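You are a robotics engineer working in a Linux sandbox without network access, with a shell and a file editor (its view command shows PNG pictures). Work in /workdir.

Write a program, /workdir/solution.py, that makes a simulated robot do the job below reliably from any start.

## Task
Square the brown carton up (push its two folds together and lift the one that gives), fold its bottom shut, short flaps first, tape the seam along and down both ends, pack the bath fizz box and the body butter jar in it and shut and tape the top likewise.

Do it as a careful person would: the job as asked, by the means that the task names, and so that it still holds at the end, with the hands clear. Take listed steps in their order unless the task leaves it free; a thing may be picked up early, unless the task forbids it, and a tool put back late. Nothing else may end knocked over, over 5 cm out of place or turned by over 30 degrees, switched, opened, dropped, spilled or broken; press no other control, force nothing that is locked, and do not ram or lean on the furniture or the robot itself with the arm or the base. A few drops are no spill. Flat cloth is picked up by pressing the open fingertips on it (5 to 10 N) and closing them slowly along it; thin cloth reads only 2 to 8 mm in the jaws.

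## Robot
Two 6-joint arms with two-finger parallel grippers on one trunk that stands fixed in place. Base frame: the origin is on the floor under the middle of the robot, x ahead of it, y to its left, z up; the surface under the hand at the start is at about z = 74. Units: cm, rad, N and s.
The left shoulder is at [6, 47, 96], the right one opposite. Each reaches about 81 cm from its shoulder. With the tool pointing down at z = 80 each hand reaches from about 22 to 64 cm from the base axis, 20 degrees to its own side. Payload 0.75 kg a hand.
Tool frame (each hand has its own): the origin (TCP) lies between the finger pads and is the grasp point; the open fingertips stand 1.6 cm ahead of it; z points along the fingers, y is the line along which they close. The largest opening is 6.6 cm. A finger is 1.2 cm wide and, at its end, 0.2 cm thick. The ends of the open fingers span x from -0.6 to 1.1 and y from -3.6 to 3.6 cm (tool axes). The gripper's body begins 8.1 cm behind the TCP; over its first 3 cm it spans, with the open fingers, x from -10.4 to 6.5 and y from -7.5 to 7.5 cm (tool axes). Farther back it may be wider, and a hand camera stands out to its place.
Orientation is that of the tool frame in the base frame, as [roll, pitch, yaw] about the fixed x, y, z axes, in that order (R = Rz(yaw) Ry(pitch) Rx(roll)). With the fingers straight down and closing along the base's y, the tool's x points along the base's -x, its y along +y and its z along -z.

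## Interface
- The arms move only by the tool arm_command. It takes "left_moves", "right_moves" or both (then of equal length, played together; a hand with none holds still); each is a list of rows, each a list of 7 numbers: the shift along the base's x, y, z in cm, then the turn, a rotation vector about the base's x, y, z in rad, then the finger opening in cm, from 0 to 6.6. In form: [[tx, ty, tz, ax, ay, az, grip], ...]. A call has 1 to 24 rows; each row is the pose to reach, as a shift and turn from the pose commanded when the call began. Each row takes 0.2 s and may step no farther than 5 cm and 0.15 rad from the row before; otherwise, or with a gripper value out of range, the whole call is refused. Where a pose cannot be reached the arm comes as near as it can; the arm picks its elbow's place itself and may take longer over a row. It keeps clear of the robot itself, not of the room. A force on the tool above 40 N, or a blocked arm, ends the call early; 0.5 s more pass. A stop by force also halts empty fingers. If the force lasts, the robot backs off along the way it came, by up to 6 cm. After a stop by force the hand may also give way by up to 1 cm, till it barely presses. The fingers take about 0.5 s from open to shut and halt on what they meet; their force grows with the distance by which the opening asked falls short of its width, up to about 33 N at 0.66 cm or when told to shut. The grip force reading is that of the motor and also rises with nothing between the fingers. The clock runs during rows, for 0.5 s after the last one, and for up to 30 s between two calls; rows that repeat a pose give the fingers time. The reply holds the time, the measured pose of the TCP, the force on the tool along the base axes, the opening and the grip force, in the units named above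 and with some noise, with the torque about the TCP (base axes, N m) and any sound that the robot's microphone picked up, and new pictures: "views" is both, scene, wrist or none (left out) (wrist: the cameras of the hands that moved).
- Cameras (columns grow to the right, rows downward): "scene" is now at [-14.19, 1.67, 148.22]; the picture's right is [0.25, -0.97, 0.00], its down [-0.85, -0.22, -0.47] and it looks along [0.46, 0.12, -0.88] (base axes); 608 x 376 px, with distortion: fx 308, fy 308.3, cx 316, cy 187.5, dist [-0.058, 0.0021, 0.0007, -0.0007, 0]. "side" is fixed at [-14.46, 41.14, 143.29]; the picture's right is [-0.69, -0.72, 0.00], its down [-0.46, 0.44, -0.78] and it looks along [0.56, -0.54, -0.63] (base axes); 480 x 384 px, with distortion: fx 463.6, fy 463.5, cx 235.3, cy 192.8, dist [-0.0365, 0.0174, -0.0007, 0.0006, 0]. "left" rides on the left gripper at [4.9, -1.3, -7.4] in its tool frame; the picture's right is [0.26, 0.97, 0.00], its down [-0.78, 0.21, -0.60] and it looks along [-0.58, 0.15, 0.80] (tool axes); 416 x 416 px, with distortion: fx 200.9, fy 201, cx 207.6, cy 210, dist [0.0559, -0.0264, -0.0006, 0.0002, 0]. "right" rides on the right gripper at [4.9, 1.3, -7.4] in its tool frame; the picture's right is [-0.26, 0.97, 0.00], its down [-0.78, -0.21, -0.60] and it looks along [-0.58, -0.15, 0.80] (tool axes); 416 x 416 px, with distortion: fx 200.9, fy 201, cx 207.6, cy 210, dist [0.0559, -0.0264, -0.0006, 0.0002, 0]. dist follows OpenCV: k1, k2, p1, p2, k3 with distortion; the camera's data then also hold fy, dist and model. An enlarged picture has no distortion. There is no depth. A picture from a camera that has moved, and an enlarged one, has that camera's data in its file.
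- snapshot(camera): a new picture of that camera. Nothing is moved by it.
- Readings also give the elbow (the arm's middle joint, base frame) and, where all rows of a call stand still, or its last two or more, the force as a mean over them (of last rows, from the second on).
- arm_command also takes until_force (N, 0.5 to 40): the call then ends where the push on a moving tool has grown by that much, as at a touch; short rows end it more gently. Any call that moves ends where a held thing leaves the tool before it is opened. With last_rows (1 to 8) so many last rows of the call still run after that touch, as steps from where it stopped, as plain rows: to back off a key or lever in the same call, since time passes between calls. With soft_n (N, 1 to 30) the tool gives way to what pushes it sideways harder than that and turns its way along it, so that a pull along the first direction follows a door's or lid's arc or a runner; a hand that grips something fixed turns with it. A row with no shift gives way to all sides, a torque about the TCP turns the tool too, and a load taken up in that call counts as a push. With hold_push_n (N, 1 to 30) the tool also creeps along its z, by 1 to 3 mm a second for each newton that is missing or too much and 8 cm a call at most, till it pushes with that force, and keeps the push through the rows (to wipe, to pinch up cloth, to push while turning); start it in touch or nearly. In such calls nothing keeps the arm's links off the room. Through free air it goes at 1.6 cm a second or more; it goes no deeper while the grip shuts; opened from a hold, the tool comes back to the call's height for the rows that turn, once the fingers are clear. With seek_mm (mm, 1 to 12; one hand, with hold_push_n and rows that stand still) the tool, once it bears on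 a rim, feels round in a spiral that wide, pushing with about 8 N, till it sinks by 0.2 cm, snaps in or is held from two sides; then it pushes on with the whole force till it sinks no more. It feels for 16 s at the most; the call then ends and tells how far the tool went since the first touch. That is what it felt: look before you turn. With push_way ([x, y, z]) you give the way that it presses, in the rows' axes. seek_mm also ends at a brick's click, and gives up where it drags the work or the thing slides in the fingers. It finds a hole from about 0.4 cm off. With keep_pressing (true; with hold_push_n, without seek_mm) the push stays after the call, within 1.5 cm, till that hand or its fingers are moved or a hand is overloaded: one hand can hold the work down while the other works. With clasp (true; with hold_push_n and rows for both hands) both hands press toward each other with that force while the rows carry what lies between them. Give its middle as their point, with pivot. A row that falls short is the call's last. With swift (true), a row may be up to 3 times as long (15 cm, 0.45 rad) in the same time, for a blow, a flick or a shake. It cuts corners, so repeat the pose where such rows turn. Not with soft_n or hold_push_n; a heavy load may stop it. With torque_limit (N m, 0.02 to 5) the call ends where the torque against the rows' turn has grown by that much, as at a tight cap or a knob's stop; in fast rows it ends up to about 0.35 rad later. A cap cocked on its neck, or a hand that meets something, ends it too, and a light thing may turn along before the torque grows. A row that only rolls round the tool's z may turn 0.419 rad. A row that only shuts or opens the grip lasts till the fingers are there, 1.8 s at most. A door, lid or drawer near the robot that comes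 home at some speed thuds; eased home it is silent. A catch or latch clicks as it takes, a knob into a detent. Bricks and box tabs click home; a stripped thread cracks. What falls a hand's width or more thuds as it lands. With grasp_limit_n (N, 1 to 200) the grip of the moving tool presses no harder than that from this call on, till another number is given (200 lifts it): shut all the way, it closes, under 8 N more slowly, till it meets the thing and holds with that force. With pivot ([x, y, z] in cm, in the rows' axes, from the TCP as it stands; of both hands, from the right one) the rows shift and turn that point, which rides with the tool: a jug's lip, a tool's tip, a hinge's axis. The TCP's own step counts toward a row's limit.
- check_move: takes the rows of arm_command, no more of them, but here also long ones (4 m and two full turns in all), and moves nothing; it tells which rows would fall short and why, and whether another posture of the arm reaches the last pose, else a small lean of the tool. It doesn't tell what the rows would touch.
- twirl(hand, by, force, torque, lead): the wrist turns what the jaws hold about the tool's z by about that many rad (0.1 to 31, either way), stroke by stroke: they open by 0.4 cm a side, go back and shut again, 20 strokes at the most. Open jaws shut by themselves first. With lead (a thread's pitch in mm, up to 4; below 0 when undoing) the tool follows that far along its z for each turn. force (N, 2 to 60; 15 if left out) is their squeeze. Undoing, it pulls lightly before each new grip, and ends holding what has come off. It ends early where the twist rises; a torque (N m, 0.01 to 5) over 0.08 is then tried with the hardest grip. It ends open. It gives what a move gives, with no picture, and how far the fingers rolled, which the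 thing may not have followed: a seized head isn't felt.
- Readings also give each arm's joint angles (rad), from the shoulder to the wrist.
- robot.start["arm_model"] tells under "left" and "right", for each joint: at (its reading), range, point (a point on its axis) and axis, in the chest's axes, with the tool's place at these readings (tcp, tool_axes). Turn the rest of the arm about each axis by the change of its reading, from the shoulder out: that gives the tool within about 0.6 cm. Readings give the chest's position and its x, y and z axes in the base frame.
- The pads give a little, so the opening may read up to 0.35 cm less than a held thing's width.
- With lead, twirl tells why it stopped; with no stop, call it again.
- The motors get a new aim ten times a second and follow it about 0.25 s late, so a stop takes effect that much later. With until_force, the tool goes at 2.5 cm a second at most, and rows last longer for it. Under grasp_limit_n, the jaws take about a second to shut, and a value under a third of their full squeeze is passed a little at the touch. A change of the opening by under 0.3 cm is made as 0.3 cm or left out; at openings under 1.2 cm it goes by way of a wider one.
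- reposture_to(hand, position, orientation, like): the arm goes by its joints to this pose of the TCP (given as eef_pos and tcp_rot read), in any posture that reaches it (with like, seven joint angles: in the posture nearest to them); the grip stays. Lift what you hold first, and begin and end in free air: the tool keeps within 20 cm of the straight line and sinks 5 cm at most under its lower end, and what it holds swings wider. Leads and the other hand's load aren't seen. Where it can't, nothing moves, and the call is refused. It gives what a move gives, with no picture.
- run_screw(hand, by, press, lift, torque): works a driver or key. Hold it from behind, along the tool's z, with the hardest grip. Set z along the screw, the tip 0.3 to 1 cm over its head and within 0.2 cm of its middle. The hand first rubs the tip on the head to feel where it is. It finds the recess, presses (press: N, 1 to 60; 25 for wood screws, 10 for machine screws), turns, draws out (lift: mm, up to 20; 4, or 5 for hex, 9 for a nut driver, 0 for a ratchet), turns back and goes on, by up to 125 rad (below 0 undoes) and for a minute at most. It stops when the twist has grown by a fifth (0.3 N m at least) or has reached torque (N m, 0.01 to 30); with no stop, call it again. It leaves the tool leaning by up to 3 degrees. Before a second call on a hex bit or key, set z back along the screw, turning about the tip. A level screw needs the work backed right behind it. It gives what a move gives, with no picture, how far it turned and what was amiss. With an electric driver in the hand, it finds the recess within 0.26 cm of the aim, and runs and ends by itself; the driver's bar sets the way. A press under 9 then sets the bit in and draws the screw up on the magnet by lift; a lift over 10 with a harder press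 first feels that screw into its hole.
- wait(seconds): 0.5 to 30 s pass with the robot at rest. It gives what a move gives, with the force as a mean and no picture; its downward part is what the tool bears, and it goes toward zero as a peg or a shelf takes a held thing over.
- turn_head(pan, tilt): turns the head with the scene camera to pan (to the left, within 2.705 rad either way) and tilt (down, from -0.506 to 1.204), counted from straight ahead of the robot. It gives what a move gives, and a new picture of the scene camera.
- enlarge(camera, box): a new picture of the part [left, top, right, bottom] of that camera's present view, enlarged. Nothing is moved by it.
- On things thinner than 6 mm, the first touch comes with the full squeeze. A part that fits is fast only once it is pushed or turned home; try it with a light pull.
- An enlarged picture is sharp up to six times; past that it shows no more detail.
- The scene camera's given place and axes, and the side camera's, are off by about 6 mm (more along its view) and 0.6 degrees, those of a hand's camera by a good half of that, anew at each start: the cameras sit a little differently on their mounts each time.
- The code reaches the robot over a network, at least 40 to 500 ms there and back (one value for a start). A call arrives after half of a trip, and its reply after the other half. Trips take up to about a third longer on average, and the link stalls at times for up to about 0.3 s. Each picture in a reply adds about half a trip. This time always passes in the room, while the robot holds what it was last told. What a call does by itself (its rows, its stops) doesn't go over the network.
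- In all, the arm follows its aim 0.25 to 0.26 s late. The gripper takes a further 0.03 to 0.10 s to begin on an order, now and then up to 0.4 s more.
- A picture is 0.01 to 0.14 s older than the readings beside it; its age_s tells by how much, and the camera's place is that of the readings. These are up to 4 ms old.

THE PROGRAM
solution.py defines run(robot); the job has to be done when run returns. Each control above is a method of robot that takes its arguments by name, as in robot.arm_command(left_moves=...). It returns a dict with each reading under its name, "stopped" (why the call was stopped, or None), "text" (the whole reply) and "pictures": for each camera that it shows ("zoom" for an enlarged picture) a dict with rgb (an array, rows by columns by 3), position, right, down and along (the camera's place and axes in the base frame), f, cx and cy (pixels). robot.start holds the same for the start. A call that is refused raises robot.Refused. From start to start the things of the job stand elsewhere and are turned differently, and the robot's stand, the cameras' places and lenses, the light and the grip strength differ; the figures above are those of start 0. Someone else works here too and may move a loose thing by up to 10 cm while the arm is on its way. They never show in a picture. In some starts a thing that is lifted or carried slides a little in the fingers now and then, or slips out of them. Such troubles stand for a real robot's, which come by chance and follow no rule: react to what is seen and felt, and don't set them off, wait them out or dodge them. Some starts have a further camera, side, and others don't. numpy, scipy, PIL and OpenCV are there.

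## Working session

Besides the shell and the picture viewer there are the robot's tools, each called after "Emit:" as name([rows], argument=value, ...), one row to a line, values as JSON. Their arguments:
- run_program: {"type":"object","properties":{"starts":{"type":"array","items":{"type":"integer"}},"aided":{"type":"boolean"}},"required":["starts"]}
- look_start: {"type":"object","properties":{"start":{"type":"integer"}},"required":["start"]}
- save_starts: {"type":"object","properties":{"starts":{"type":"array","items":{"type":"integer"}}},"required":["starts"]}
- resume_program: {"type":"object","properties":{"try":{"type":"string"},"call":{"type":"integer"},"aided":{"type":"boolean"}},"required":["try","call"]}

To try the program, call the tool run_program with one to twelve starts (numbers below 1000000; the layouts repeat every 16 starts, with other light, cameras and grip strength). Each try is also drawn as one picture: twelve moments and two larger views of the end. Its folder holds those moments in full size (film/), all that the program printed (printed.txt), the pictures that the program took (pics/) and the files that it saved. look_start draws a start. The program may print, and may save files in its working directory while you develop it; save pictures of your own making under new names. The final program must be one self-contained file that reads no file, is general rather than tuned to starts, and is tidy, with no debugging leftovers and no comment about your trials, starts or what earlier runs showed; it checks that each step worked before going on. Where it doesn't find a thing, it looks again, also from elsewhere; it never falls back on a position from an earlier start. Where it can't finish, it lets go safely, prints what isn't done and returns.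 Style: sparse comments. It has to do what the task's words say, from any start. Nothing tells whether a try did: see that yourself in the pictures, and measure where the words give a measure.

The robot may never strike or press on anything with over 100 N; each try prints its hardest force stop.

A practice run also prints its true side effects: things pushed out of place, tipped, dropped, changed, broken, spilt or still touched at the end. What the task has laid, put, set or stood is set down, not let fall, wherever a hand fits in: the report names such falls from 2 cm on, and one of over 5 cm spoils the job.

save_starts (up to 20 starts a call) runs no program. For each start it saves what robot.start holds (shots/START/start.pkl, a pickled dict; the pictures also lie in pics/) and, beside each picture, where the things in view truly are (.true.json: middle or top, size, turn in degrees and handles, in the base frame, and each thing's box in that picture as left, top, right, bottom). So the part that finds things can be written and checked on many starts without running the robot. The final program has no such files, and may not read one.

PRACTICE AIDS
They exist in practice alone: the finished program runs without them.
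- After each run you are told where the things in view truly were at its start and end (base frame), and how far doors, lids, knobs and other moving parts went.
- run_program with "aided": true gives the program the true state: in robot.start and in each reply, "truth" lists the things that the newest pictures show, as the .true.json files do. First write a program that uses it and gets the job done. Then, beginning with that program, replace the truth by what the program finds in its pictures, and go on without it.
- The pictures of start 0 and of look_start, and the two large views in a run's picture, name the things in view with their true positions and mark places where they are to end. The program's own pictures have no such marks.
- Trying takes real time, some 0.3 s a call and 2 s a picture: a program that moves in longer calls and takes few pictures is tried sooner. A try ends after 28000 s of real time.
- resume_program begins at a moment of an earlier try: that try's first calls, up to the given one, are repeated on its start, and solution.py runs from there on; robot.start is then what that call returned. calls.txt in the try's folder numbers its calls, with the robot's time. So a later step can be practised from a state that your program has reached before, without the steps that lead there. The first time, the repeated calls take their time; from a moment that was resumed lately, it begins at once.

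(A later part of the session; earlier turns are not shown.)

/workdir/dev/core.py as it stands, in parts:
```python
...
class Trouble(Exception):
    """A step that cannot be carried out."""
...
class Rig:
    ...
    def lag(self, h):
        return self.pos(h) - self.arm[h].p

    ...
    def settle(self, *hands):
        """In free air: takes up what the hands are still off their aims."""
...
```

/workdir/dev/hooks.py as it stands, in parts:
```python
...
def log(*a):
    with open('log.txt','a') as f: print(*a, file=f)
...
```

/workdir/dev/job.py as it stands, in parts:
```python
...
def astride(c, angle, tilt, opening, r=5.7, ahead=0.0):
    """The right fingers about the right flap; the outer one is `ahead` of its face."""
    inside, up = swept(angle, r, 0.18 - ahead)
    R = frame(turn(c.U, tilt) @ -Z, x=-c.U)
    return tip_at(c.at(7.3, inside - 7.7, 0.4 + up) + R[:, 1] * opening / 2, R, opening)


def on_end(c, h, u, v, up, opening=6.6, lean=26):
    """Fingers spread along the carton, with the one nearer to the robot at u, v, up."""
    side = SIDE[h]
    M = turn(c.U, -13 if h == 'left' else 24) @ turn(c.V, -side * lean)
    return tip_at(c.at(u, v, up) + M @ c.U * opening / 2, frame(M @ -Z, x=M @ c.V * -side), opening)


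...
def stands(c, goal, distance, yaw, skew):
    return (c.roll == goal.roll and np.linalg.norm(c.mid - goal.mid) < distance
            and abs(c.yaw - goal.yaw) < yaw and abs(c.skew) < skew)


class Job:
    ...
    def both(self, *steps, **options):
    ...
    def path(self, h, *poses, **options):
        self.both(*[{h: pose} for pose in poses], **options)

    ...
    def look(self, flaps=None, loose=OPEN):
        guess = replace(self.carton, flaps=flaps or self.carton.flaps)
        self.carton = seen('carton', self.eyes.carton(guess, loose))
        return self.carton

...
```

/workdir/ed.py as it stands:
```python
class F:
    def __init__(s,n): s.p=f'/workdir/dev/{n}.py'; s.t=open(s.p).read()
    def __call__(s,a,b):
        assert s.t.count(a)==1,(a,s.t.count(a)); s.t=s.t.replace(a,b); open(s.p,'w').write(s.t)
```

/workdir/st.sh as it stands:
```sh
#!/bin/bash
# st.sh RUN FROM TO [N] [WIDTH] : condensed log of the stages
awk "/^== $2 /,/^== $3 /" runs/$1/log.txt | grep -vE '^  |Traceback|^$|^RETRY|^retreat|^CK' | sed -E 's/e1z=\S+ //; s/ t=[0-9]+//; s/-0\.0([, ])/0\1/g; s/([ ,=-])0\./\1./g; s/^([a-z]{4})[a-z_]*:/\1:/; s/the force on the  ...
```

```bash
cd /workdir && cat > rf.py <<'E'
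#!/usr/bin/env python3
import sys,glob,re
for d in sorted(sum([glob.glob(f'runs/{p}*') for p in sys.argv[1:]],[])):
    try: L=open(d+'/log.txt').read().split('\n')
    except: continue
    cur=[];st=''
    def flush():
        if len(cur)<7: return
        def P(l):
            c=re.search(r'c=(\S+),(\S+),\S+ y(\S+)',l); F=re.search(r'F\[(.*?)\]',l); F=F.group(1).split() if F else '????'
            le=re.search(r'\| l (\S+) e=(\S+)',l)
            return float(c.group(1)),float(c.group(2)),int(c.group(3)),F,le
        A=[P(l) for l in cur]; x0,y0,w0=A[0][:3]
        s=f'{d[5:8]}_{d[14:]} {st:>2} sh {A[4][3][2]}/{A[4][3][3]}>{A[5][3][2]}/{A[5][3][3]} '+(f'l {A[5][4].group(1)} e {A[5][4].group(2)}' if A[5][4] else '')+' |'
        for a in A[6:]: s+=f' {a[3][1]}({a[3][2]}/{a[3][3]})y{a[1]-y0:+.1f}w{a[2]-w0:+d}'
        print(s.replace('-0.','-.').replace('+0.','+.').replace(',0.',',.'))
    for l in L:
        if l.startswith('== '): flush(); cur=[]; st=l.split()[1]
        if l.startswith('fold_right_flap') and ' c=' in l:
            if l.startswith('fold_right_flap:4 '): flush(); cur=[]
            cur.append(l)
    flush()
E
chmod +x rf.py; ./rf.py 07
```

```text
070_22 10 sh 87/103>87/103  | 41(87/103)y+.0w+0 49(87/103)y+.2w+1 66(88/104)y+.4w+2 67(88/103)y+.8w+6
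070_22 10 sh 87/104>87/104  | 41(87/103)y+.1w+0 50(87/103)y+.1w+1 66(88/104)y+.4w+3 66(88/103)y+.8w+5
070_22 10 sh 88/104>88/104  | 43(88/104)y+.0w+0 53(88/104)y+.0w+0 67(89/104)y+.3w+1 75(89/103)y+.4w+6
071_24  3 sh 88/101>87/100 l 1.7,3.3,-.6 e -.2,-.4,1.1 | 25(86/98)y+.9w+0 26(86/98)y+1.6w+0 35(86/98)y+1.8w+1 82(89/98)y+1.6w+2 90(90/97)y+1.9w+5
074_31  3 sh 91/102>85/98 l 1.8,3.4,-.8 e -.1,-.4,.9 | 30(85/96)y+.7w+1 31(84/96)y+1.4w+2 36(85/96)y+1.7w+3 77(88/96)y+1.3w+4 90(90/96)y+1.8w+7
074_31 10 sh 93/103>86/98 l 1.9,3.8,-.8 e 0.0,-.5,.9 | 22(87/93)y+1.4w+4 24(87/94)y+2.5w+7 34(88/94)y+2.7w+8 78(89/96)y+2.5w+9 90(90/93)y+3.1w+11
074_32  3 sh 92/99>88/98 l 2.0,3.8,-.9 e -.1,-.1,.8 | 34(88/97)y+.4w+0 35(88/97)y+.7w+0 41(88/97)y+1.0w+2 89(90/97)y+.8w+2 90(90/96)y+1.2w+5
074_32 10 sh 95/103>88/99 l 2.0,3.3,-.8 e 0.1,-.6,.8 | 35(88/99)y+.0w+0 37(88/99)y+.2w+1 43(88/99)y+.4w+2 84(89/99)y+.4w+2 90(90/98)y+.8w+4
075_23  3 sh 97/102>90/98 l 1.8,3.9,-.9 e -.1,-.3,.8 | 25(89/96)y+.9w+3 27(89/96)y+1.9w+6 33(90/96)y+2.0w+6 77(89/95)y+2.0w+7 90(90/95)y+2.7w+11
075_23 10 sh 95/100>86/96 l 1.9,3.6,-.7 e -.1,-.6,1.0 | 30(87/95)y+.3w+1 36(86/95)y+.6w+2 40(87/95)y+.9w+4 80(89/95)y+1.0w+4 90(90/94)y+1.3w+6
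075_31  3 sh 92/103>86/99 l 1.7,3.5,-.9 e -.2,-.4,.8 | 28(86/97)y+1.0w+2 30(85/97)y+2.0w+3 37(85/97)y+2.1w+5 77(88/97)y+1.7w+5 90(90/96)y+2.2w+7
075_31 10 sh 91/102>86/99 l 1.7,3.5,-.8 e -.1,-.5,.8 | 33(87/98)y+.3w+1 36(87/98)y+.6w+1 38(87/96)y+1.2w+4 76(89/96)y+1.3w+4 90(90/96)y+1.6w+6
075_33  3 sh 91/103>87/100 l 1.8,3.8,-1.0 e -.1,-.3,.7 | 28(87/99)y+.7w+3 29(87/100)y+1.2w+4 33(87/99)y+1.6w+7 86(89/99)y+1.3w+7 90(90/98)y+2.3w+10
075_33 10 sh 92/104>86/100 l 1.9,3.7,-.9 e -.1,-.4,.8 | 33(86/100)y+.1w+2 34(86/100)y+.5w+4 39(87/100)y+.7w+5 83(89/100)y+.7w+5 90(90/99)y+1.2w+8
075_34  3 sh 89/101>88/99 l 1.9,4.2,-1.2 e 0.1,-.2,.5 | 22(86/96)y+1.7w+8 31(84/96)y+3.3w+13 20(84/95)y+4.2w+19 46(84/95)y+4.4w+19 76(90/95)y+5.2w+26
075_34 10 sh 94/104>89/101 l 1.9,4.3,-1.0 e 0.0,-.3,.7 | 28(88/97)y+1.1w+6 40(88/98)y+1.7w+10 38(88/98)y+2.4w+13 81(90/98)y+2.3w+13 90(90/97)y+3.1w+17
079_35  3 sh 93/101>88/97 l 1.7,3.8,-1.0 e -.1,-.3,.7 | 23(88/96)y+.8w+1 29(88/96)y+1.2w+2 83(89/96)y+2.1w+8 90(90/96)y+3.6w+12
079_35 10 sh 94/99>87/94 l 1.9,3.9,-.8 e 0.0,-.3,.8 | 27(88/94)y+.3w+1 30(88/95)y+.5w+2 83(90/94)y+1.0w+5 90(90/93)y+1.2w+6
079_36  3 sh 88/102>82/97 l 1.6,3.2,-.5 e -.1,-.5,1.2 | 19(82/96)y+1.2w+0 21(82/96)y+2.0w+0 36(82/95)y+3.7w+7 37(82/95)y+5.6w+9
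079_36  3 sh 87/101>84/99 l 1.6,2.9,-.7 e -.0,-.4,.9 | 15(83/97)y+1.0w-1
079_36  3 sh 87/101>84/98 l 1.6,3.2,-.7 e 0.0,-.3,1.0 | 16(82/96)y+1.0w+0 20(82/96)y+1.7w+2 66(87/96)y+2.3w+6 78(88/96)y+3.4w+12
079_36 10 sh 86/99>81/95 l 1.9,3.6,-.6 e -.0,-.6,1.1 | 2(81/89)y+2.1w+6 2(81/90)y+4.0w+12 -7(78/88)y+4.9w+17 -24(66/84)y+10.2w+43
079_37  3 sh 92/103>84/97 l 2.0,3.5,-.6 e 0.1,-.5,1.0 | 22(84/95)y+1.1w-1 22(84/95)y+1.7w-1 71(88/95)y+2.4w+4 80(89/94)y+3.5w+10
079_37 10 sh 92/102>86/98 l 2.2,4.0,-.7 e 0.0,-.5,1.0 | 16(86/94)y+1.1w+2 15(87/95)y+1.8w+2 88(90/96)y+2.2w+5 90(90/94)y+2.6w+7
079_38  3 sh 90/105>83/100 l 1.7,3.7,-.8 e -.1,-.3,.9 | 22(82/98)y+1.4w+4 27(83/98)y+2.5w+5 34(82/96)y+4.7w+12 29(81/95)y+6.8w+19
079_38  3 sh 59/111>59/111 l 1.0,3.3,-2.1 e -.4,-.2,-.4 | 2(52/108)y+2.7w+4 2(53/105)y+4.5w+10 -24(54/104)y+6.8w+27 -25(53/101)y+7.6w+33
079_39  3 sh 94/100>88/96 l 1.9,3.6,-.8 e -.2,-.4,.9 | 29(88/95)y+.6w+1 29(88/95)y+.9w+1 82(89/94)y+1.3w+4 90(90/93)y+2.2w+7
079_39 10 sh 94/99>87/95 l 2.0,3.6,-.7 e -.0,-.6,1.0 | 32(88/94)y+.2w+2 36(88/93)y+.2w+2 -3(84/80)y+3.5w+19 -18(83/76)y+5.6w+31
079_39 10 sh 97/101>87/95 l 2.0,3.7,-.7 e 0.0,-.3,.9 | 33(88/95)y+.0w+0 35(88/93)y-.1w+0 78(89/88)y+1.2w+7 90(90/90)y+2.4w+13
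079_40  3 sh 91/102>90/100 l 1.8,3.0,-.8 e -.2,-.6,.9 | 24(89/98)y+.9w-1 23(88/98)y+1.6w-2 80(89/97)y+1.7w+1 90(90/97)y+2.3w+4
079_40 10 sh 90/102>87/99 l 1.9,3.3,-.7 e -.1,-.6,.9 | 28(88/98)y+.4w-1 30(88/98)y+.6w-2 76(89/97)y+1.0w+2 90(90/97)y+1.4w+4
079_41  3 sh 93/103>87/99 l 1.7,3.7,-.9 e -.1,-.4,.7 | 29(86/97)y+.7w+0 30(85/96)y+.9w-1 76(88/96)y+1.4w+3 87(89/94)y+2.0w+5
079_41 10 sh 94/101>92/100 l 2.0,4.5,-1.3 e 0.1,-.3,.4 | 33(88/98)y+.1w-1 34(93/99)y+.0w+0 89(92/97)y+.7w+2 90(92/97)y+.8w+3
079_42  3 sh 95/101>91/98 l 1.8,3.6,-1.0 e -.1,-.4,.7 | 29(91/97)y+.7w+1 35(90/97)y+1.0w+2 80(90/96)y+1.5w+4 90(90/96)y+1.6w+5
```

```bash
cd /workdir && ./st.sh 079_start38 3 4 75 150 | tail -62; cat lk.py
```

```text
fold:6 c=32.1,-6.2 y-13 F[-52 -48 0 0] | l -9.9,-.4,1.5 e=0,0,-.2 F=-2,10,-0 | r 13.4,-.5,5.8 e=.1,.1,0 F=16,12,2 
fold:7 c=32.1,-6.2 y-13 F[-52 -48 0 0] | l -8.0,-.5,1.2 e=-.1,-.1,-.2 F=-4,12,-1 
fold:8 c=31.3,-6.3 y-11 th=92 F[-51 -48 98 0] | r 9.5,.1,-.8 e=.0,.4,.8 F=4,5,8 
fold:9 c=31.3,-6.3 y-11 th=92 F[-51 -48 101 0] | l -8.1,.5,7.3 e=-.1,.0,0 F=-1,1,-8 
fold:10 c=32.8,-6.1 y-14 th=92 F[-51 -48 101 84] | l -2.5,1.7,2.2 e=-.3,-.4,.5 F=-1,-5,8 
SEE carton fold_short_flaps:11 33,-6,-14,0,-51,-48,85,90 err .2,-.2,.5,-2.5 F0,0,-16,6
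fold:12 c=32.8,-6.1 y-14 th=92 F[-51 -48 101 103] | l .7,2.3,-.4 e=-.2,-.2,.1 F=-7,13,3 
SEE carton fold_short_flaps:13 33,-6,-14,0,-51,-48,85,90 err .1,-.2,.5,-2.4 F0,0,-16,-13
fold:14 c=32.8,-6.1 y-14 th=92 F[-51 -48 101 106] | l 1.6,2.3,-1.6 e=-.1,-.2,.1 F=-7,12,3 
fold:15 c=32.7,-6.2 y-15 th=92 F[-51 -48 90 105] | r 11.8,-7.5,9.1 e=0,-.2,.2 F=16,8,1 
fold:16 c=32.7,-6.2 y-15 th=92 F[-51 -48 90 105] | r 7.6,-16.7,11.6 e=-.2,-.1,.7 F=10,3,3 
SEE carton fold_short_flaps:17 33,-6,-14,0,-51,-48,88,89 err .1,-.1,.7,-2.4 F0,-0,-1,-17
fold:4 c=32.7,-6.2 y-15 th=92 F[-51 -48 90 105] | r 7.5,-16.7,11.2 e=-.1,-.1,.7 F=10,4,2 
fold:5 c=32.7,-6.2 y-15 th=92 F[-51 -48 90 105] | r 7.6,-15.2,7.2 e=.0,-.1,.0 F=2,-1,6 
fold:6 c=32.7,-6.2 y-15 th=92 F[-51 -48 90 105] | r 7.6,-15.1,7.0 e=.0,.0,-.1 F=0,-1,4 
fold:7 c=32.7,-6.2 y-15 th=92 F[-51 -48 90 105] | r 7.6,-11.8,4.4 e=.1,.1,.1 F=-9,-5,0 
fold:8 c=32.7,-6.2 y-15 th=92 F[-51 -48 90 105] | r 7.8,-11.9,4.2 e=.3,-.1,0 F=-1,0,2 o=1.2/0 
fold:10 c=32.7,-6.2 y-15 th=92 F[-51 -51 83 100] | l 1.7,3.7,-.8 e=-.1,-.3,.9 F=6,-16,0 
fold:11 c=32.9,-4.8 y-11 th=88 F[-51 22 82 98] | r 7.4,-6.3,4.6 e=.1,0,.6 F=-11,-14,4 o=.9/6 
SEE carton fold_right_flap:13 33,-5,-11,0,-51,33,90,100 err .5,-.2,.5,-1.7 F0,11,8,2
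fold:14 c=33.2,-3.7 y-10 th=88 F[-51 27 83 98] | l 2.5,2.5,-.9 e=.3,-.1,.7 F=7,-13,1 | r 7.4,-5.8,4.3 e=-.2,.0,.4 F=-11,-14,4 o=1.3/4 
fold:16 c=33.3,-1.5,85.8 y-3 th=87 F[-51 34 82 96] | r 7.4,-4.8,4.4 e=.0,.6,2.4 F=0,-4,25 
SEE carton fold_right_flap:17 34,-2,-2,0,-84,119,90,90 err .2,-.1,.7,-2.6 F-33,85,8,-6
fold:18 c=34.1,.6,85.8 y4 th=88 F[-51 29 81 95] | r 7.6,-5.2,4.5 e=0,.0,-.1 F=9,5,8  STOP row 7 (right hand):  at 40 N (the reading
Stopped: stopped in row 7 (right hand):  at 40 N (the readings are from after the stop); the commanded pose is now the measured one
SEE carton splay:2 34,-1,5,0,-74,104,90,47 err 0,-1.0,-4.2,-1.2 F-23,100,31,-19
spla:12 c=34.5,.1 y9 F[-51 4 59 66] | l .5,6.0,6.8 e=.1,-.1,.2 F=-5,6,1 | r -.3,-3.2,10.1 e=0,.1,-.1 F=-10,-11,-4 
SEE carton splay:13 34,-1,3,0,-74,104,90,47 err -.1,-1.1,-5.9,-1.2 F-23,100,31,-19
spla:14 c=34.5,.1 y9 F[-51 -2 59 62] | l .3,6.0,-1.1 e=0,-.1,.3 F=2,-4,8 | r -.4,-3.2,2.2 e=-.1,.1,-.1 F=2,3,5 
spla:15 c=34.4,.3 y9 F[-51 -6 59 62] | l .3,5.8,-1.4 e=0,-.1,0 F=0,1,7 | r -.4,-3.6,1.8 e=-.1,-.1,-.4 F=10,13,1 
spla:16 c=34.2,.6,85.8 y9 th=88 F[-51 -98 59 62] | l .5,5.6,-1.7 e=-.1,-.1,-.3 F=4,-3,6 | r -1.0,-14.5,-.1 e=-.1,.2,.3 F=2,4,10 
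spla:17 c=34.3,.1 y9 th=88 F[-51 -48 59 62] | l .4,6.2,7.6 e=0,.1,.0 F=0,1,-7 | r -.9,-12.5,13.7 e=-.1,0,.2 F=-1,-0,-8 
spla:18 c=34.3,.1 y9 th=88 F[-51 -48 59 62] | l -3.2,20.8,15.8 e=-.1,.1,.2 F=8,-7,3 | r -10.9,-27.4,16.1 e=-.2,-.1,.4 F=8,7,5 
SEE carton splay:19 34,-0,8,0,-54,-46,90,47 err .0,-.3,-1.3,-2.1 F-3,2,31,-16
shov:10 c=34.3,.1 y9 th=88 F[-51 -48 59 62] | l .3,16.4,11.3 e=0,.1,.4 F=10,-6,0 | r -.3,-16.0,12.0 e=.1,-.1,0 F=-10,-5,-1 
SEE carton shove:11 34,-0,8,0,-54,-46,90,47 err .0,-.3,-1.3,-2.1 F-3,2,31,-16
shov:12 c=34.3,.1 y9 th=88 F[-51 -48 59 62] | l .4,15.1,6.0 e=.0,.1,.0 F=2,1,6 | r -.4,-14.8,7.0 e=0,.0,.0 F=3,0,4 
shov:13 c=34.3,.1 y9 th=88 F[-51 -48 59 62] | l .2,15.0,5.7 e=-.1,-.1,-.3 F=-9,5,0 | r -.5,-14.8,6.7 e=-.1,.0,-.3 F=8,3,2 
shov:14 c=34.3,.1 y9 th=88 F[-51 -48 59 62] | l .3,10.2,2.4 e=.1,-.1,-.1 F=-7,7,2 | r -.1,-10.5,2.9 e=.2,.0,.1 F=-9,-6,2 
shov:15 c=34.3,.1 y9 th=88 F[-53 -47 59 62] | l .3,9.7,2.7 e=.2,-.5,.2 F=-1,4,6 o=.4/9 | r .2,-10.3,3.1 e=.3,.4,.2 F=-4,-3,2 o=.3/9 
shov:17 c=32.3,-6.1 y-15 F[-55 -48 59 62] | l -.2,10.2,3.0 e=-.3,-.4,.5 F=-11,4,4 o=.4/8 | r .3,-10.0,3.0 e=-.1,.1,.1 F=12,10,-3 o=.3/9 
shov:19 c=32.3,-6.1 y-15 F[-52 -48 59 62] | l -.1,16.6,6.9 e=-.1,-.1,.0 F=11,-8,-2 | r .3,-15.5,8.2 e=-.2,0,.2 F=7,5,0 
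shov:20 c=32.3,-6.1 y-15 F[-52 -48 59 62] | l -10.9,24.1,16.0 e=0,.0,.4 F=1,0,-7 | r 1.6,-22.8,15.7 e=-.1,.1,.1 F=-6,-5,-8 
SEE carton shove:21 32,-6,-15,0,-53,-45,89,51 err .0,-.4,0,-1.0 F-2,2,30,-12
fold:3 c=32.3,-6.1 y-15 F[-52 -48 59 62] | l -10.0,2.9,14.3 e=0,0,-.1 F=-3,13,-4 | r 13.1,-4.2,10.8 e=-.1,.2,-.1 F=-14,-8,-4 
SEE carton fold_short_flaps:4 32,-7,-16,0,-53,-45,89,51 err .0,-.4,-.4,-1.0 F-2,2,30,-12
fold:5 c=32.3,-6.1 y-15 F[-52 -48 59 62] | l -10.0,-.5,1.5 e=-.1,.0,-.2 F=1,-3,5 | r 13.2,-.7,5.7 e=-.1,.1,-.1 F=-13,-9,-2 
fold:6 c=32.3,-6.1 y-15 F[-52 -48 59 62] | l -10.1,-.5,1.4 e=-.1,.1,-.3 F=1,2,1 | r 13.3,-.8,5.7 e=.0,.1,-.1 F=10,7,1 
fold:7 c=32.3,-6.1 y-15 F[-52 -48 59 62] | l -8.0,-.6,1.3 e=-.1,-.1,-.1 F=-4,14,0 
fold:8 c=32.9,-5.4,86.2 y-15 F[-51 -48 75 63] pitch=-88 | r 8.6,-.4,1.3 e=.4,.6,2.9 F=5,2,23 
fold:9 c=33.0,-5.5,86.2 y-15 F[-51 -48 76 62] pitch=-88 | l -9.3,-1.1,7.3 e=-.1,0,.0 F=-1,1,-6 
fold:10 c=33.2,-4.8,86.2 y-18 th=92 F[-51 -48 76 95] pitch=-88 | l -2.3,.5,1.8 e=-.1,-.1,.0 F=-0,-4,8 
SEE carton fold_short_flaps:11 33,-5,-18,0,-53,-45,85,90 err 0,-.4,.4,-2.4 F-2,2,9,-5
fold:12 c=33.1,-4.7,86.1 y-18 th=92 F[-51 -48 75 104] pitch=-88 | l .6,1.9,-.4 e=-.2,-.2,.2 F=-9,13,4 
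SEE carton fold_short_flaps:13 33,-5,-18,0,-53,-45,85,90 err -.1,-.4,.4,-2.4 F-2,2,10,-14
fold:14 c=33.6,-5.1,86.6 y-18 th=92 F[-54 -48 85 114] pitch=-85 | l .7,1.9,-1.3 e=-.6,-.4,.4 F=-13,16,5 
fold:15 c=34.2,-5.2 y-22 F[-51 -48 59 111] | r 10.9,-7.1,9.1 e=-.1,-.1,.2 F=15,9,1 
fold:16 c=34.2,-5.2 y-22 F[-51 -48 59 111] | r 7.4,-16.4,11.7 e=-.1,-.1,.8 F=10,3,3 
SEE carton fold_short_flaps:17 34,-5,-22,0,-53,-46,92,98 err -.1,-.3,.3,-1.4 F-2,2,33,-12
fold:4 c=34.2,-5.2 y-22 F[-51 -48 59 111] | r 7.3,-16.6,11.7 e=-.1,-.1,.8 F=10,4,3 
fold:5 c=34.2,-5.2 y-22 F[-51 -48 59 111] | r 7.4,-15.2,7.5 e=0,-.1,.1 F=2,-0,6 
fold:6 c=34.2,-5.2 y-22 F[-51 -48 59 111] | r 7.3,-15.0,7.3 e=0,.1,-.1 F=1,0,6 
#!/usr/bin/env python3
"""lk.py RUN [pattern] : list the recorded looks"""
import sys,glob,pickle,re
for f in sorted(glob.glob(f'/workdir/runs/{sys.argv[1]}/look_*.pkl')):
    d=pickle.load(open(f,'rb')); s=f"{f[-7:-4]}:{d['kind']}/{d['tag']}@{d['read']['clock']:.0f}"
    if len(sys.argv)<3 or re.search(sys.argv[2],s): print(s,end='  ')
print()
```

```bash
cd /workdir && grep -n -A32 "def fold_right_flap" dev/job_070.py; grep -n "def " dev/job_old.py | tr '\n' ' '; grep -n -A30 "def fold_long\|def fold_right" dev/job_old.py | head -60; ./st.sh 079_start41 10 11 75 150 | grep -A12 "fold_short_flaps:4"
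```

```text
483:    def fold_right_flap(self):
484-        """The right hand takes it by its far end, and stays on it."""
485-        rig, c = self.rig, self.carton
486-        start = c.flaps[1]
487-        self.fly({'right': raised(astride(c, start, -start, 4.5, 12, -2), 2)})
488-        self.path('right', astride(c, start, -start, 4.5, 10, -2))
489-        rig.settle('right')
490-        self.path('right', astride(c, start, -start, 4.5, ahead=-2), speed=6)
491-        self.path('right', astride(c, start, -start, 0, ahead=0.18), grasp_limit_n=4)
492-        self.pause(1)
493-        self.path('right', *[astride(c, a, np.interp(a, (-90, -10, 42), (90, 10, -8)), 0, ahead=0.18)
494-                             for a in np.linspace(start, 42, 9)], speed=6)
495-        c = self.look((c.flaps[0], 33, 90, 100))
496-        self.path('right', astride(c, 48, -2, 0, 5.5, 0.18), speed=3)
497-        self.path('right', astride(c, 52, 6, 4.5, 5.3), grasp_limit_n=200, speed=3)
498-        self.path('right', *[astride(c, a, tilt, 4.5, r) for a, tilt, r in
499-                             ((58, 15, 5.2), (65, 24, 5.1), (78, 35, 5), (90, 35, 5))], speed=5)
500-        c = self.look((c.flaps[0], 75, 90, 90), (4, 20, 0, 0))
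501-        self.path('right', astride(c, 90, 35, 2.5, 5, 0.8), speed=3)
502-        if self.look(loose=(4, 15, 0, 0)).flaps[1] < 60:
503-            raise Trouble('the right flap is not down')
504-
505-    def fold_three_flaps(self):
506-        self.shove(PLACE[self.carton.roll])
507-        self.fold_short_flaps()
508-        self.fold_right_flap()
509-        c = self.carton
510-        self.path('left', on_end(c, 'left', -0.8, 3.2, -2, 4), on_end(c, 'left', -1.5, 3.5, 1, 4),
511-                  on_end(c, 'left', -3, 5, 9), speed=8)
512-
513-    def fold_left_flap(self):
514-        self.fly({'left': raised(on_last_flap(self.carton, -62, r=10), 6)})
515-        c = self.look(loose=(10, 4, 0, 0))
11:def tip_at(p, R, grip=None): 15:def raised(pose, by): 19:def inward(h, yaw, tilt): 24:def leaning(way, tilt): 28:def on_long_flap(c, h, angle, tilt, r=5.6, off=0.4, u=0.0): 34:def astride(c, angle, tilt, opening, r=5.7, ahead=0.0): 41:def on_end(c, h, u, v, up, opening=6.6, lean=26): 48:def on_far_flap(c, angle): 56:def on_near_flap(c, angle): 61:def on_last_flap(c, angle, r=None): 69:    def __init__(self, robot): 76:    def both(self, *steps, **options): 89:    def path(self, h, *poses, **options): 92:    def fly(self, poses): 102:    def pause(self, seconds): 105:    def park(self, *hands): 108:    def pinch(self, across): 112:    def squeeze(self, hands, across, first, last, force): 120:    def touch_down(self, hands): 134:    def look(self, flaps=None): 139:    def survey(self): 150:    def drag(self, flat, goal, angle): 155:        def hands(k, z): 170:    def arrange(self): 187:    def lift_fold(self, flat, rise): 192:        def folds(y, height, up=0.0): 196:        def apart(): 218:    def bend_square(self, flat): 223:        def folds(corner, rise, k=1.0, under=1.0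, inside=0.1): 237:        def carry(*state): 257:    def square_up(self): 266:    def roll_over(self, goal, grasp, thumb, lean, force): 273:        def hands(k, lift, gap, end=goal): 311:    def stand_up(self): 315:    def turn_over(self): 319:    def splay(self): 323:        def hands(angle, up=0.0): 334:    def fold(self): 371:    def gauge(self): 377:    def on_handle(self, gun, pitch, up=0.0, grip=0.0): 385:    def swing_gun(self, roll): 392:    def take_gun(self): 418:    def with_gun(self, step): 428:    def return_gun(self): 443:    def tape(self): 447:        def roller(u, up, lean, v=0.0): 451:        def run(*points, speed=3): 454:        def place(*point): 460:        def on_wall(side, u, heights, lean): 470:        def on_top(up, *points): 476:        def steady(u, up): 479:        def listen(): 512:    def seal(self): 515:    def put_gun_back(self): 518:    def pick(self, name, tilt, off): 547:    def pack(self, name, tilt, off, u, v, slide): 552:        def inside(du, dv, up): 567:    def pack_box(self): 570:    def pack_jar(self): SEE carton fold_short_flaps:4 37,-5,-18,0,-56,-52,0,10 err .4,0,-.1,-2.6 F-5,-5,0,10
fold:5 c=36.5,-5.1,78.9 y-18 th=87 F[-51 -46 0 -0] pitch=87 | l -9.6,0,1.9 e=.1,0,.2 F=-4,12,2 | r 13.5,-.6,5.6 e=-.1,-.1,-.2 F=-13,-10,1 
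fold:6 c=36.5,-5.1,78.9 y-18 th=87 F[-51 -46 0 -0] pitch=87 | l -9.7,-.2,1.7 e=0,-.2,0 F=1,-4,5 | r 13.7,-.2,5.8 e=.2,.1,.0 F=-15,-10,-1 
fold:7 c=36.5,-5.1,78.9 y-18 th=87 F[-51 -46 0 -0] pitch=87 | l -7.9,.1,1.2 e=-.1,.2,-.2 F=-7,15,1 
fold:8 c=36.5,-4.9,78.9 y-17 th=87 F[-51 -46 90 -0] | r 9.0,.4,-1.2 e=.2,.6,.4 F=-15,-8,7 
fold:9 c=36.5,-4.9,78.9 y-17 th=87 F[-51 -46 90 -0] | l -8.4,.1,7.1 e=.1,.1,-.2 F=-1,0,-8 
fold:10 c=37.2,-4.6,78.9 y-18 th=87 F[-51 -46 91 89] pitch=87 | l -2.1,1.5,2.0 e=-.3,-.4,.2 F=-1,-5,9 
SEE carton fold_short_flaps:11 38,-4,-16,0,-56,-52,85,90 err .6,.7,2.5,-2.6 F-5,-5,-6,1
fold:12 c=37.2,-4.6,78.9 y-18 th=87 F[-51 -46 91 102] pitch=87 | l .8,3.4,-.6 e=0,-.1,0 F=-8,11,6 
SEE carton fold_short_flaps:13 38,-4,-16,0,-56,-52,85,90 err .5,.8,2.2,-2.6 F-5,-5,-6,-12
fold:14 c=37.2,-4.6,78.9 y-18 th=87 F[-51 -46 94 102] pitch=87 | l 1.9,3.4,-1.5 e=.1,-.3,.1 F=-9,13,5 
fold:15 c=37.2,-4.6,78.9 y-18 th=87 F[-51 -46 94 102] pitch=87 | r 12.1,-6.2,9.1 e=.1,-.2,.2 F=16,9,-1 
fold:16 c=37.2,-4.6,78.9 y-18 th=87 F[-51 -46 94 101] pitch=87 | r 8.1,-15.3,11.7 e=-.1,.1,.8 F=11,5,-0 
```

```bash
cd /workdir && ./rf.py 068 069 | cut -c1-140; ./lk.py 079_start36 fold_right
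```

```text
068_16  5 sh 95/107>95/106  | 28(95/106)y+1.1w+4 67(96/107)y+1.1w+4 70(98/109)y+1.1w+5 90(90/90)y+.8w+6
068_16 16 sh 93/106>93/106  | 36(93/106)y+.3w+2 81(93/105)y+.3w+2 90(93/105)y+.3w+2 90(90/90)y+.3w+2
068_19  5 sh 89/99>90/99  | 38(90/99)y+.2w+1 87(90/99)y+.1w+1 90(90/99)y+.2w+1 90(90/90)y+.3w+2
068_19 16 sh 89/102>89/101  | 33(89/101)y+.3w+2 82(89/101)y+.3w+2 90(90/101)y+.3w+2 90(90/90)y+.3w+2
068_21  5 sh 89/104>89/102  | 30(90/102)y+.8w+1 67(94/106)y+.7w+2 69(96/108)y+.7w+3 90(90/90)y+.3w+3
068_21 16 sh 89/102>89/101  | 33(89/101)y+.4w+0 80(91/102)y+.2w+2 89(91/102)y+.2w+2 90(90/90)y+.2w+2
068_22  5 sh 90/107>90/106  | 24(90/105)y+1.5w+7 53(93/108)y+1.6w+8 56(96/109)y+1.7w+7 90(90/90)y+.7w+9
068_26  5 sh 94/103>94/102  | 32(94/102)y+.9w+3 81(93/101)y+.8w+3 90(93/101)y+.7w+3 90(90/90)y+.7w+3
068_26 16 sh 95/104>95/104  | 39(95/104)y+.3w+1 81(95/103)y+.3w+1 91(95/103)y+.3w+1 90(90/90)y+.3w+1
068_28  5 sh 94/106>94/103  | 32(94/103)y+1.3w+3 65(95/104)y+1.4w+3 66(95/104)y+1.5w+3 90(90/90)y+.8w+4
068_28 16 sh 93/103>93/102  | 42(93/102)y+.2w+1 87(93/102)y+.3w+1 90(93/102)y+.3w+1 90(90/90)y+.3w+1
069_18  5 sh 91/105>90/103  | 19(91/103)y+1.9w+10 53(92/103)y+1.8w+10 57(94/105)y+1.8w+9 90(90/90)y+1.0w+9
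069_20  5 sh 89/102>90/100  | 30(90/100)y+.9w+1 63(94/104)y+.9w+3 66(96/106)y+.8w+3 90(90/90)y+.4w+4
069_20 16 sh 84/95>85/95  | 34(85/95)y+.1w+0 80(89/95)y+.1w+0 90(90/95)y+.1w+0 90(90/90)y+.1w+0
069_22  5 sh 90/107>89/105  | 29(89/105)y+1.3w+6 60(95/109)y+1.4w+5 66(97/110)y+1.3w+5 90(90/90)y+.7w+7
069_24  5 sh 88/112>87/112  | 16(70/111)y+1.5w+6 -11(52/107)y+3.7w+16 -14(57/107)y+3.7w+16
069_24  5 sh 52/107>51/106  | 7(50/106)y+1.7w+12 -9(45/104)y+2.9w+21 -13(45/104)y+2.9w+21
069_27  5 sh 92/107>91/106  | 32(92/105)y+1.0w+3 68(94/107)y+1.0w+4 70(95/109)y+1.0w+4 90(90/90)y+.6w+4
069_27 16 sh 93/106>93/105  | 43(93/105)y+.0w-1 86(92/105)y-.1w+0 90(92/104)y-.1w+0 90(90/90)y+.0w+0
069_29  5 sh 87/102>87/99  | 31(87/98)y+1.3w+2 61(87/99)y+1.5w+3 62(87/100)y+1.5w+3 89(90/90)y+.9w+3
069_29 16 sh 86/109>88/110  | 40(88/110)y+.4w-2 75(89/110)y+.6w+0 86(90/110)y+.6w+0 90(90/109)y+1.7w-2
069_30  5 sh 92/107>93/105  | 31(93/105)y+1.0w+1 66(94/106)y+1.0w+1 69(96/108)y+1.0w+2 88(90/90)y+.9w+0
069_30 16 sh 90/104>91/102  | 38(91/102)y+.7w-1 79(91/102)y+.7w-1 88(91/102)y+.7w-1 89(90/90)y+.7w-1
036:carton/fold_right_flap:13@312  037:carton/fold_right_flap:17@317  038:carton/fold_right_flap:19@322  057:carton/fold_right_flap:13@504  058:carton/fold_right_flap:17@510  059:carton/fold_right_flap:19@512  108:carton/fold_right_flap:13@903  109:carton/fold_right_flap:17@908  110:carton/fold_right_flap:19@915  
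```

```bash
cd /workdir && python3 - <<'E'
from ed import F; rep=F('job')
rep("""np.interp(angle, (30, 100), (5.9, 4.6)), 0.3)""","""np.interp(angle, (30, 60, 100), (5.9, 5.1, 4.6)), 0.3)""")
rep("""np.interp(angle, (15, 60), (1, 5.6)),""","""np.interp(angle, (15, 45, 90, 100), (1, 6.6, 6.6, 5.6)),""")
s=rep.t; a=s.index("        self.path('left', on_end(c, 'left', -1.3, 3.8, -3.1), speed=3)"); b=s.index("        self.path('right', astride(c, 90, 35, 2.5, 5, 0.8)")
rep(s[a:b],"""        self.path('left', on_end(c, 'left', -0.8, 3.8, -3.7), speed=3)
        rig.settle('left')
        self.path('right', *[astride(c, a, np.interp(a, (-90, -10, 42), (90, 10, -8)), 0, ahead=0.18)
                             for a in np.linspace(start, 42, 9)], speed=6)
        c = self.look((c.flaps[0], 33, 90, 100))
        self.both({'left': on_end(c, 'left', -0.8, 3.8, -3.7), 'right': astride(c, 48, -2, 0, 5.5, 0.18)}, speed=3)
        self.path('right', astride(c, 52, 6, 4.5, 5.3), grasp_limit_n=200, speed=3)
        self.path('right', *[astride(c, a, tilt, 4.5, r) for a, tilt, r in
                             ((58, 15, 5.2), (65, 24, 5.1), (78, 35, 5), (90, 35, 5))], speed=5)
        before, c = c, self.look((c.flaps[0], 75, 90, 90), (4, 20, 0, 0))
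        if rig.lag('right')[2] > 2 or not stands(c, before, 3, 12, 90):
            raise Trouble('the right flap jams')
""")
E
./st.sh 079_start42 8 9 40 150; ./lk.py 079_start42 'good|packed'
```

```text
== 8 pack_box
SEE carton splay:2 35,-6,-16,0,-3,14,-3,-7 err -.2,0,.5,-2.5 F-4,12,-3,-6
spla:12 c=35.0,-5.6,78.8 y-16 th=88 F[2 2 0 -0] pitch=88 | l -.1,3.9,12.5 e=.1,-.1,-.2 F=-9,14,-2 | r .1,-4.1,12.9 e=.2,0,.2 F=-7,-9,-1 
SEE carton splay:13 35,-6,-16,0,-3,14,-3,-7 err -.3,0,.3,-2.5 F-4,12,-3,-6
spla:14 c=35.0,-5.8,78.8 y-16 th=88 F[-0 -0 0 -0] | l -.2,3.8,4.6 e=-.1,-.3,-.1 F=2,-1,7 | r -.1,-3.9,4.8 e=.1,.1,.1 F=-2,-2,6 
spla:15 c=35.0,-5.7,78.8 y-16 th=88 F[-3 -2 0 -0] | l -.5,4.1,4.5 e=-.3,.1,-.2 F=10,-16,-1 | r -.1,-4.1,4.7 e=.0,.0,.0 F=-0,-1,3 
spla:16 c=34.9,-5.3,78.8 y-14 th=88 F[-95 -104 0 -0] pitch=88 | l .2,12.7,0 e=-.3,-.2,.4 F=0,-2,9 | r -.3,-13.3,0 e=.1,.3,.4 F=2,2,9 
spla:17 c=35.1,-5.1,78.8 y-15 th=88 F[-47 -52 0 -0] pitch=88 | l .1,10.9,13.6 e=.1,-.1,.2 F=1,-1,-6 | r -.5,-12.1,13.6 e=-.1,.2,.1 F=2,1,-8 
spla:18 c=35.2,-5.1,78.8 y-15 th=88 F[-47 -52 0 -0] pitch=88 | l -13.6,22.4,23.3 e=-.2,.1,.3 F=8,-8,4 | r -.9,-24.5,23.4 e=-.1,0,.3 F=2,2,-5 
SEE carton splay:19 35,-5,-14,0,-50,-47,-3,-7 err .1,.0,1.4,-2.5 F-3,5,-3,-6
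shov:10 c=35.1,-5.1,78.8 y-15 th=88 F[-47 -52 0 -0] pitch=88 | l -.3,16.3,11.0 e=.0,.1,-.5 F=1,1,4 | r .5,-15.8,11.9 e=.1,-.1,.0 F=0,0,5 
SEE carton shove:11 35,-5,-14,0,-50,-47,-3,-7 err 0,.0,1.3,-2.5 F-3,5,-3,-6
shov:12 c=35.1,-5.1,78.8 y-15 th=88 F[-47 -52 0 -0] pitch=88 | l -.2,15.2,6.3 e=.1,.2,-.2 F=2,-0,4 | r .5,-14.6,7.1 e=.0,-.1,.2 F=2,-0,5 
shov:13 c=35.1,-5.1,78.8 y-15 th=88 F[-47 -52 0 -0] pitch=88 | l -.4,15.0,6.3 e=0,0,-.2 F=9,-6,-3 | r .3,-14.5,6.8 e=0,.1,-.1 F=2,1,5 
shov:14 c=35.1,-5.1,78.8 y-15 th=88 F[-47 -52 0 -0] pitch=88 | l -.1,10.1,2.8 e=.1,-.3,.2 F=-8,7,3 | r .5,-10.0,2.8 e=.3,.1,.0 F=-6,-6,4 
shov:15 c=35.1,-5.4,79.0 y-14 th=88 F[-51 -45 0 -0] | l .1,10.4,2.7 e=.2,-.4,.0 F=-5,5,2 o=.3/7 | r .4,-9.6,2.8 e=.4,.3,0 F=-3,-4,4 o=.3/8 
shov:17 c=32.7,-9.1,79.1 y-17 th=88 F[-52 -47 0 -0] | l .1,10.4,2.7 e=-.5,-.4,.1 F=-11,6,2 o=.3/7 | r .5,-9.6,2.9 e=.2,.1,.1 F=9,10,-6 o=.3/8 
shov:19 c=32.8,-8.8,78.8 y-17 th=88 F[-47 -47 0 -0] pitch=88 | l .4,16.3,7.2 e=-.2,0,-.2 F=10,-8,-5 | r .3,-15.4,8.0 e=.0,.1,.1 F=8,6,-5 
shov:20 c=32.8,-8.8,78.8 y-17 th=88 F[-47 -47 0 -0] pitch=88 | l -13.2,26.1,23.4 e=0,.1,.4 F=2,-2,-6 | r 1.2,-20.4,23.5 e=-.1,0,.4 F=2,1,-6 
SEE carton shove:21 33,-9,-16,0,-49,-43,-2,-6 err 0,.1,1.6,-2.5 F-2,4,-2,-6
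SEE packed pack:14 NONE err 
SEE good pack:17  err 29.7,-28.0,.0
Trouble: the left hand cannot reach [73.  4. 97.]
SEE carton splay:2 33,-9,-16,0,-48,-42,-2,-12 err 0,.1,1.7,-2.5 F-1,5,-3,-12
SEE packed pack:14 NONE err 
SEE good pack:17  err 29.7,-28.0,.0
Trouble: the left hand cannot reach [73.  4. 97.]
SEE carton splay:2 33,-9,-16,0,-48,-42,-2,-21 err 0,.0,1.7,-2.5 F-1,5,-2,-21
SEE packed pack:14 NONE err 
SEE good pack:17  err 29.6,-28.0,.0
Trouble: the left hand cannot reach [73.  4. 97.]
SEE carton splay:2 33,-9,-16,0,-49,-43,-2,-23 err 0,.1,1.7,-2.5 F-2,4,-3,-23
SEE packed pack:14 NONE err 
SEE good pack:17  err 29.6,-27.9,.0
FAILED tion.py", line 880, in both
Trouble: the left hand cannot reach [73.  4. 97.]
005:good/survey:6@18  006:good/survey:6@18  007:good/survey:6@20  008:good/survey:6@20  064:packed/pack:14@494  065:good/pack:17@494  067:packed/pack:14@503  068:good/pack:17@503  070:packed/pack:14@512  071:good/pack:17@512  073:packed/pack:14@522  074:good/pack:17@522  
```

```bash
cd /workdir && ./st.sh 079_start40 12 13 200 190 | grep -v "^take\|^swin" | head -64 | sed -E 's/\| r [^|]*\| roller/| R/'
```

```text
== 12 tape
SEE gun take_gun:4  err 0,.0,0,-.6
SEE gun_stays take_gun:13 True err 
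SEE carton pin:2 37,-5,-8,0,92,89,90,90 err .1,-.2,.2,-2.0 F18,-0,nan,0
SEE carton pin:10 37,-5,-8,0,90,90,90,90 err .1,-.2,.2,-2.0 F17,0,nan,0
slid:4 c=37.3,-4.5 y-15 th=88 F[72 89 90 90] | l -4.5,2.5,1.7 e=-.2,-.9,2.0 F=0,-11,6 | roller 11.5,-49.0,11.6 d=-.7,1.7,-.2 lean=11 T=-.08 f=1,0,-9 
SEE carton make_room:8 37,-5,-15,0,90,90,90,90 err .1,-.2,.2,-2.0 F18,1,0,0
SEE carton pin:2 37,-5,-14,0,90,92,90,90 err .1,-.2,.3,-2.0 F18,3,0,0
SEE carton pin:10 37,-5,-14,0,90,90,90,90 err .1,-.2,.3,-2.0 F18,1,0,0
tape:49 c=37.3,-4.5 y-15 th=88 F[72 89 90 90] | R 12.0,-23.3,13.9 d=-.2,.9,1.3 lean=2 T=.34 f=-10,-4,-8 
SEE held_gun tape:50  err .4,-.2,-.2 grip 1.1,-.1,-.4 rot -1,3,1
tape:51 c=37.3,-4.5 y-15 th=88 F[72 89 90 90] | R 14.0,-.8,-4.9 d=-.5,-.6,.2 lean=-0 T=.33 f=-14,-16,-6 
tape:52 c=37.3,-4.5 y-15 th=88 F[72 89 90 90] | R 14.2,-.3,-5.1 d=-.6,-.3,.2 lean=0 T=.17 f=18,20,-2 
SEE held_gun tape:52  err .1,-.3,-.3 grip .9,-.1,-.8 rot -1,3,-1
tape:52 c=37.3,-4.5 y-15 th=88 F[72 89 90 90] | R 13.9,.5,-4.8 d=-.6,.0,.2 lean=1 T=.09 f=-14,-16,-8 
tape:52 c=37.3,-4.5 y-15 th=88 F[72 89 90 90] | R 13.5,.4,-5.1 d=-.6,.2,.2 lean=-0 T=-.19 f=14,17,-4 
tape:54 c=37.3,-4.5 y-15 th=88 F[72 89 90 90] | R 11.8,.2,-5.3 d=.9,.2,0 lean=4 T=-.73 f=20,17,-2  heard=rip
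tape:54 c=37.3,-4.5 y-15 th=88 F[72 89 90 90] | R 12.0,-.3,-3.6 d=1.4,0,-.1 lean=6 T=-1.20 f=5,-0,-13  heard=rip, snap, rip
tape:54 c=37.3,-4.5 y-15 th=88 F[72 89 90 90] | R 12.0,-.4,-.6 d=1.4,0,-.2 lean=6 T=-1.19 f=4,-1,-12  heard=rip
tape:56 c=37.3,-4.5 y-15 th=88 F[72 89 90 90] | R 11.0,-.3,3.0 d=.0,.1,-.2 lean=4 T=-.93 f=17,16,0 
tape:57 c=37.3,-4.5 y-15 th=88 F[72 89 90 90] | R 11.7,-.9,.9 d=.8,-1.0,-.2 lean=6 T=-.39 f=6,3,6 
tape:57 c=36.8,-4.7 y-18 th=88 F[72 89 90 90] | R 12.3,-1.0,-1.1 d=2.5,-1.1,-.3 lean=11 T=-1.39 f=21,18,-1 
Trouble: the roller has caught
SEE carton pin:2 37,-5,-18,0,91,87,90,90 err .2,-.2,.4,-2.0 F25,-0,0,1
SEE carton pin:10 37,-5,-18,0,90,90,90,90 err .2,-.2,.3,-2.0 F24,2,0,1
tape:49 c=36.8,-4.8 y-19 th=88 F[66 88 90 89] | R 11.6,-24.3,12.3 d=-.7,-.1,-.3 lean=0 T=.25 f=-11,-5,-11 
SEE held_gun tape:50  err .3,0,-.2 grip .6,.0,-.6 rot -1,2,-0
tape:51 c=36.8,-4.8 y-19 th=88 F[66 88 90 89] | R 14.2,-.5,-5.0 d=-.3,-.2,.1 lean=0 T=.38 f=-12,-15,-6 
tape:52 c=36.8,-4.8 y-19 th=88 F[66 88 90 89] | R 14.5,-.3,-4.7 d=-.4,-.5,.1 lean=1 T=.24 f=-7,-9,-8 
SEE held_gun tape:52  err .4,0,-.1 grip .6,-.1,-.9 rot -1,2,-1
tape:52 c=36.8,-4.8 y-19 th=88 F[66 88 90 89] | R 14.1,.4,-5.0 d=-.3,0,.1 lean=1 T=.37 f=-11,-15,-6 
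tape:52 c=36.8,-4.8 y-19 th=88 F[66 88 90 89] | R 14.0,.3,-4.7 d=-.3,-.2,.1 lean=1 T=-.11 f=-12,-16,-7 
tape:54 c=36.8,-4.8 y-19 th=88 F[66 88 90 89] | R 12.1,-.1,-5.5 d=1.5,0,-.2 lean=5 T=-.71 f=18,17,-3  heard=rip
tape:54 c=36.8,-4.8 y-19 th=88 F[66 88 90 90] | R 11.9,.3,-3.3 d=1.4,.2,-.3 lean=5 T=-.90 f=4,0,-13  heard=rip, snap, rip
tape:54 c=36.8,-4.8 y-19 th=88 F[66 88 90 90] | R 12.0,.3,-3.2 d=1.5,.1,-.3 lean=5 T=-.76 f=14,14,-6 
tape:54 c=36.8,-4.8 y-19 th=88 F[66 88 90 90] | R 11.9,.2,-.2 d=1.4,.0,-.2 lean=5 T=-.77 f=9,7,-8  heard=rip
tape:54 c=36.8,-4.8 y-19 th=88 F[66 88 90 90] | R 12.0,-.3,-.5 d=1.7,-.2,-.3 lean=6 T=-.99 f=14,11,-4 
tape:56 c=36.8,-4.8 y-19 th=88 F[65 88 90 89] | R 10.5,-.7,2.4 d=.3,.0,-.3 lean=4 T=-.55 f=17,20,1 
tape:57 c=36.8,-4.8 y-19 th=88 F[66 90 90 90] | R 10.5,-.5,1.7 d=.1,-1.5,-.1 lean=3 T=-.03 f=12,14,19 
tape:57 c=36.8,-4.8 y-19 th=88 F[66 90 90 90] | R 10.5,-.4,1.7 d=1.7,-.5,-.3 lean=8 T=-.68 f=18,14,8 
tape:57 c=33.6,-4.6 y-26 th=88 F[58 84 90 89] | R 11.6,-.4,1.3 d=3.8,-2.1,0 lean=13 T=-.93 f=14,16,4 
tape:60 c=32.4,-4.0 y-27 th=88 F[35 49 88 88] | l -.6,4.2,2.7 e=.0,0,.0 F=-0,1,-8 | roller 11.8,-.3,1.2 d=3.8,-2.2,-.1 lean=12 T=-.65 f=9,14,3 
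tape:61 c=32.4,-7.9 y-39 th=88 F[-37 47 89 85] | l .8,9.8,4.0 e=-.4,-.4,1.0 F=-16,13,9 o=.4/25 | roller 4.9,1.2,1.8 d=1.2,-4.8,.7 lean=3 T=.05 f=0,3,-4 
tape:62 c=33.0,-8.9 y-37 th=88 F[-44 47 89 85] | l 1.0,10.3,3.7 e=.4,-.9,4.8 F=-6,12,35 o=.4/25 | roller 3.8,1.6,1.8 d=1.2,-4.8,.6 lean=2 T=.06 f=0,3,-5 
tape:64 c=33.1,-9.0 y-37 th=88 F[-44 47 88 85] | R -1.9,-.4,.1 d=1.1,-4.5,.6 lean=4 T=.08 f=2,19,-2  heard=snap
tape:64 c=33.1,-9.0 y-37 th=88 F[-44 47 88 85] | R -.9,-1.8,-.1 d=5.5,-4.6,.7 lean=23 T=-.90 f=4,20,-1 
tape:65 c=33.1,-9.0 y-37 th=88 F[-45 23 87 78] | R -10.3,-3.8,1.7 d=2.7,-5.3,-.4 lean=32 T=.38 f=9,-10,-4 
tape:67 c=33.1,-9.0 y-37 th=88 F[-45 18 87 92] | R -8.6,-3.4,1.6 d=3.8,-4.9,.3 lean=63 T=-.30 f=13,-7,1 
tape:69 c=33.1,-9.0 y-37 th=88 F[-45 18 87 92] | R -8.7,-3.3,1.5 d=4.0,-4.4,.7 lean=65 T=-.76 f=-3,3,6 
SEE held_gun tape:69  err .4,.1,-.9 grip -2.7,-.1,-.8 rot 1,-13,3
tape:69 c=33.1,-9.0 y-37 th=88 F[-45 24 87 79] | R -12.4,-1.0,.3 d=-.1,-1.6,.7 lean=56 T=-.08 f=-12,9,-5 
tape:69 c=33.1,-9.0 y-37 th=88 F[-45 24 87 79] | R -12.5,-1.1,-1.3 d=-.8,-1.6,.0 lean=54 T=.28 f=-1,-1,1 
tape:70 c=33.2,-9.2 y-37 th=88 F[-45 24 87 79] | R -12.4,-.4,-3.1 d=-2.5,-2.1,-1.5 lean=44 T=.76 f=-18,7,-7 
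tape:74 c=33.2,-9.2 y-37 th=88 F[-45 24 87 79] | R -12.4,-.4,-3.1 d=-2.6,-2.1,-1.5 lean=44 T=.75 f=-17,7,-8 
tape:74 c=33.2,-9.2 y-37 th=88 F[-45 24 87 79] | R -12.4,-.4,-3.0 d=-2.8,-2.4,-1.7 lean=43 T=.78 f=-17,8,-6 
tape:74 c=33.2,-9.2 y-37 th=88 F[-45 24 87 79] | R -12.3,-.5,-4.5 d=-2.9,-2.5,-1.7 lean=43 T=.79 f=-8,-0,3 
tape:74 c=33.3,-9.2 y-37 th=88 F[-45 24 87 79] | R -12.3,-.7,-4.8 d=-3.2,-2.8,-1.9 lean=42 T=.78 f=-18,8,-7 
tape:74 c=33.3,-9.2 y-37 th=88 F[-45 24 87 79] | R -12.3,-.7,-6.0 d=-3.2,-2.8,-1.8 lean=42 T=.85 f=-9,1,2 
tape:74 c=33.3,-9.2 y-37 th=88 F[-45 24 87 79] | R -12.3,-.7,-6.0 d=-3.3,-3.0,-2.0 lean=42 T=.88 f=-14,4,-3 
tape:75 c=33.3,-9.2 y-37 th=88 F[-45 24 87 79] | R -17.3,-.9,2.7 d=-3.1,-1.4,-.7 lean=32 T=.11 f=-1,-1,-11 
tape:76 c=34.8,-6.6,80.6 y-29 th=88 F[-46 24 87 79] pitch=76 | l 1.1,8.1,8.0 e=.1,.2,-1.0 F=0,-2,-11 o=.3/25 | roller -17.2,-1.7,2.6 d=-3.2,-.9,-.8 lean=32 T=.04 f=-1,-0,-12 
tape:77 c=35.0,-6.0 y-29 th=88 F[-6 24 87 79] | l -18.8,19.2,23.4 e=-.1,-.1,.4 F=8,-7,3 | roller -17.1,-2.2,2.6 d=-3.2,-.9,-.8 lean=32 T=.05 f=-1,0,-12 
tape:78 c=35.0,-6.0 y-29 th=88 F[-6 24 87 79] | R 6.7,-13.8,15.7 d=-1.9,2.8,2.8 lean=-6 T=-.19 f=-9,-7,-12 
SEE held_gun tape:79  err .1,.3,.1 grip -.1,.2,-.9 rot -1,-2,-0
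```

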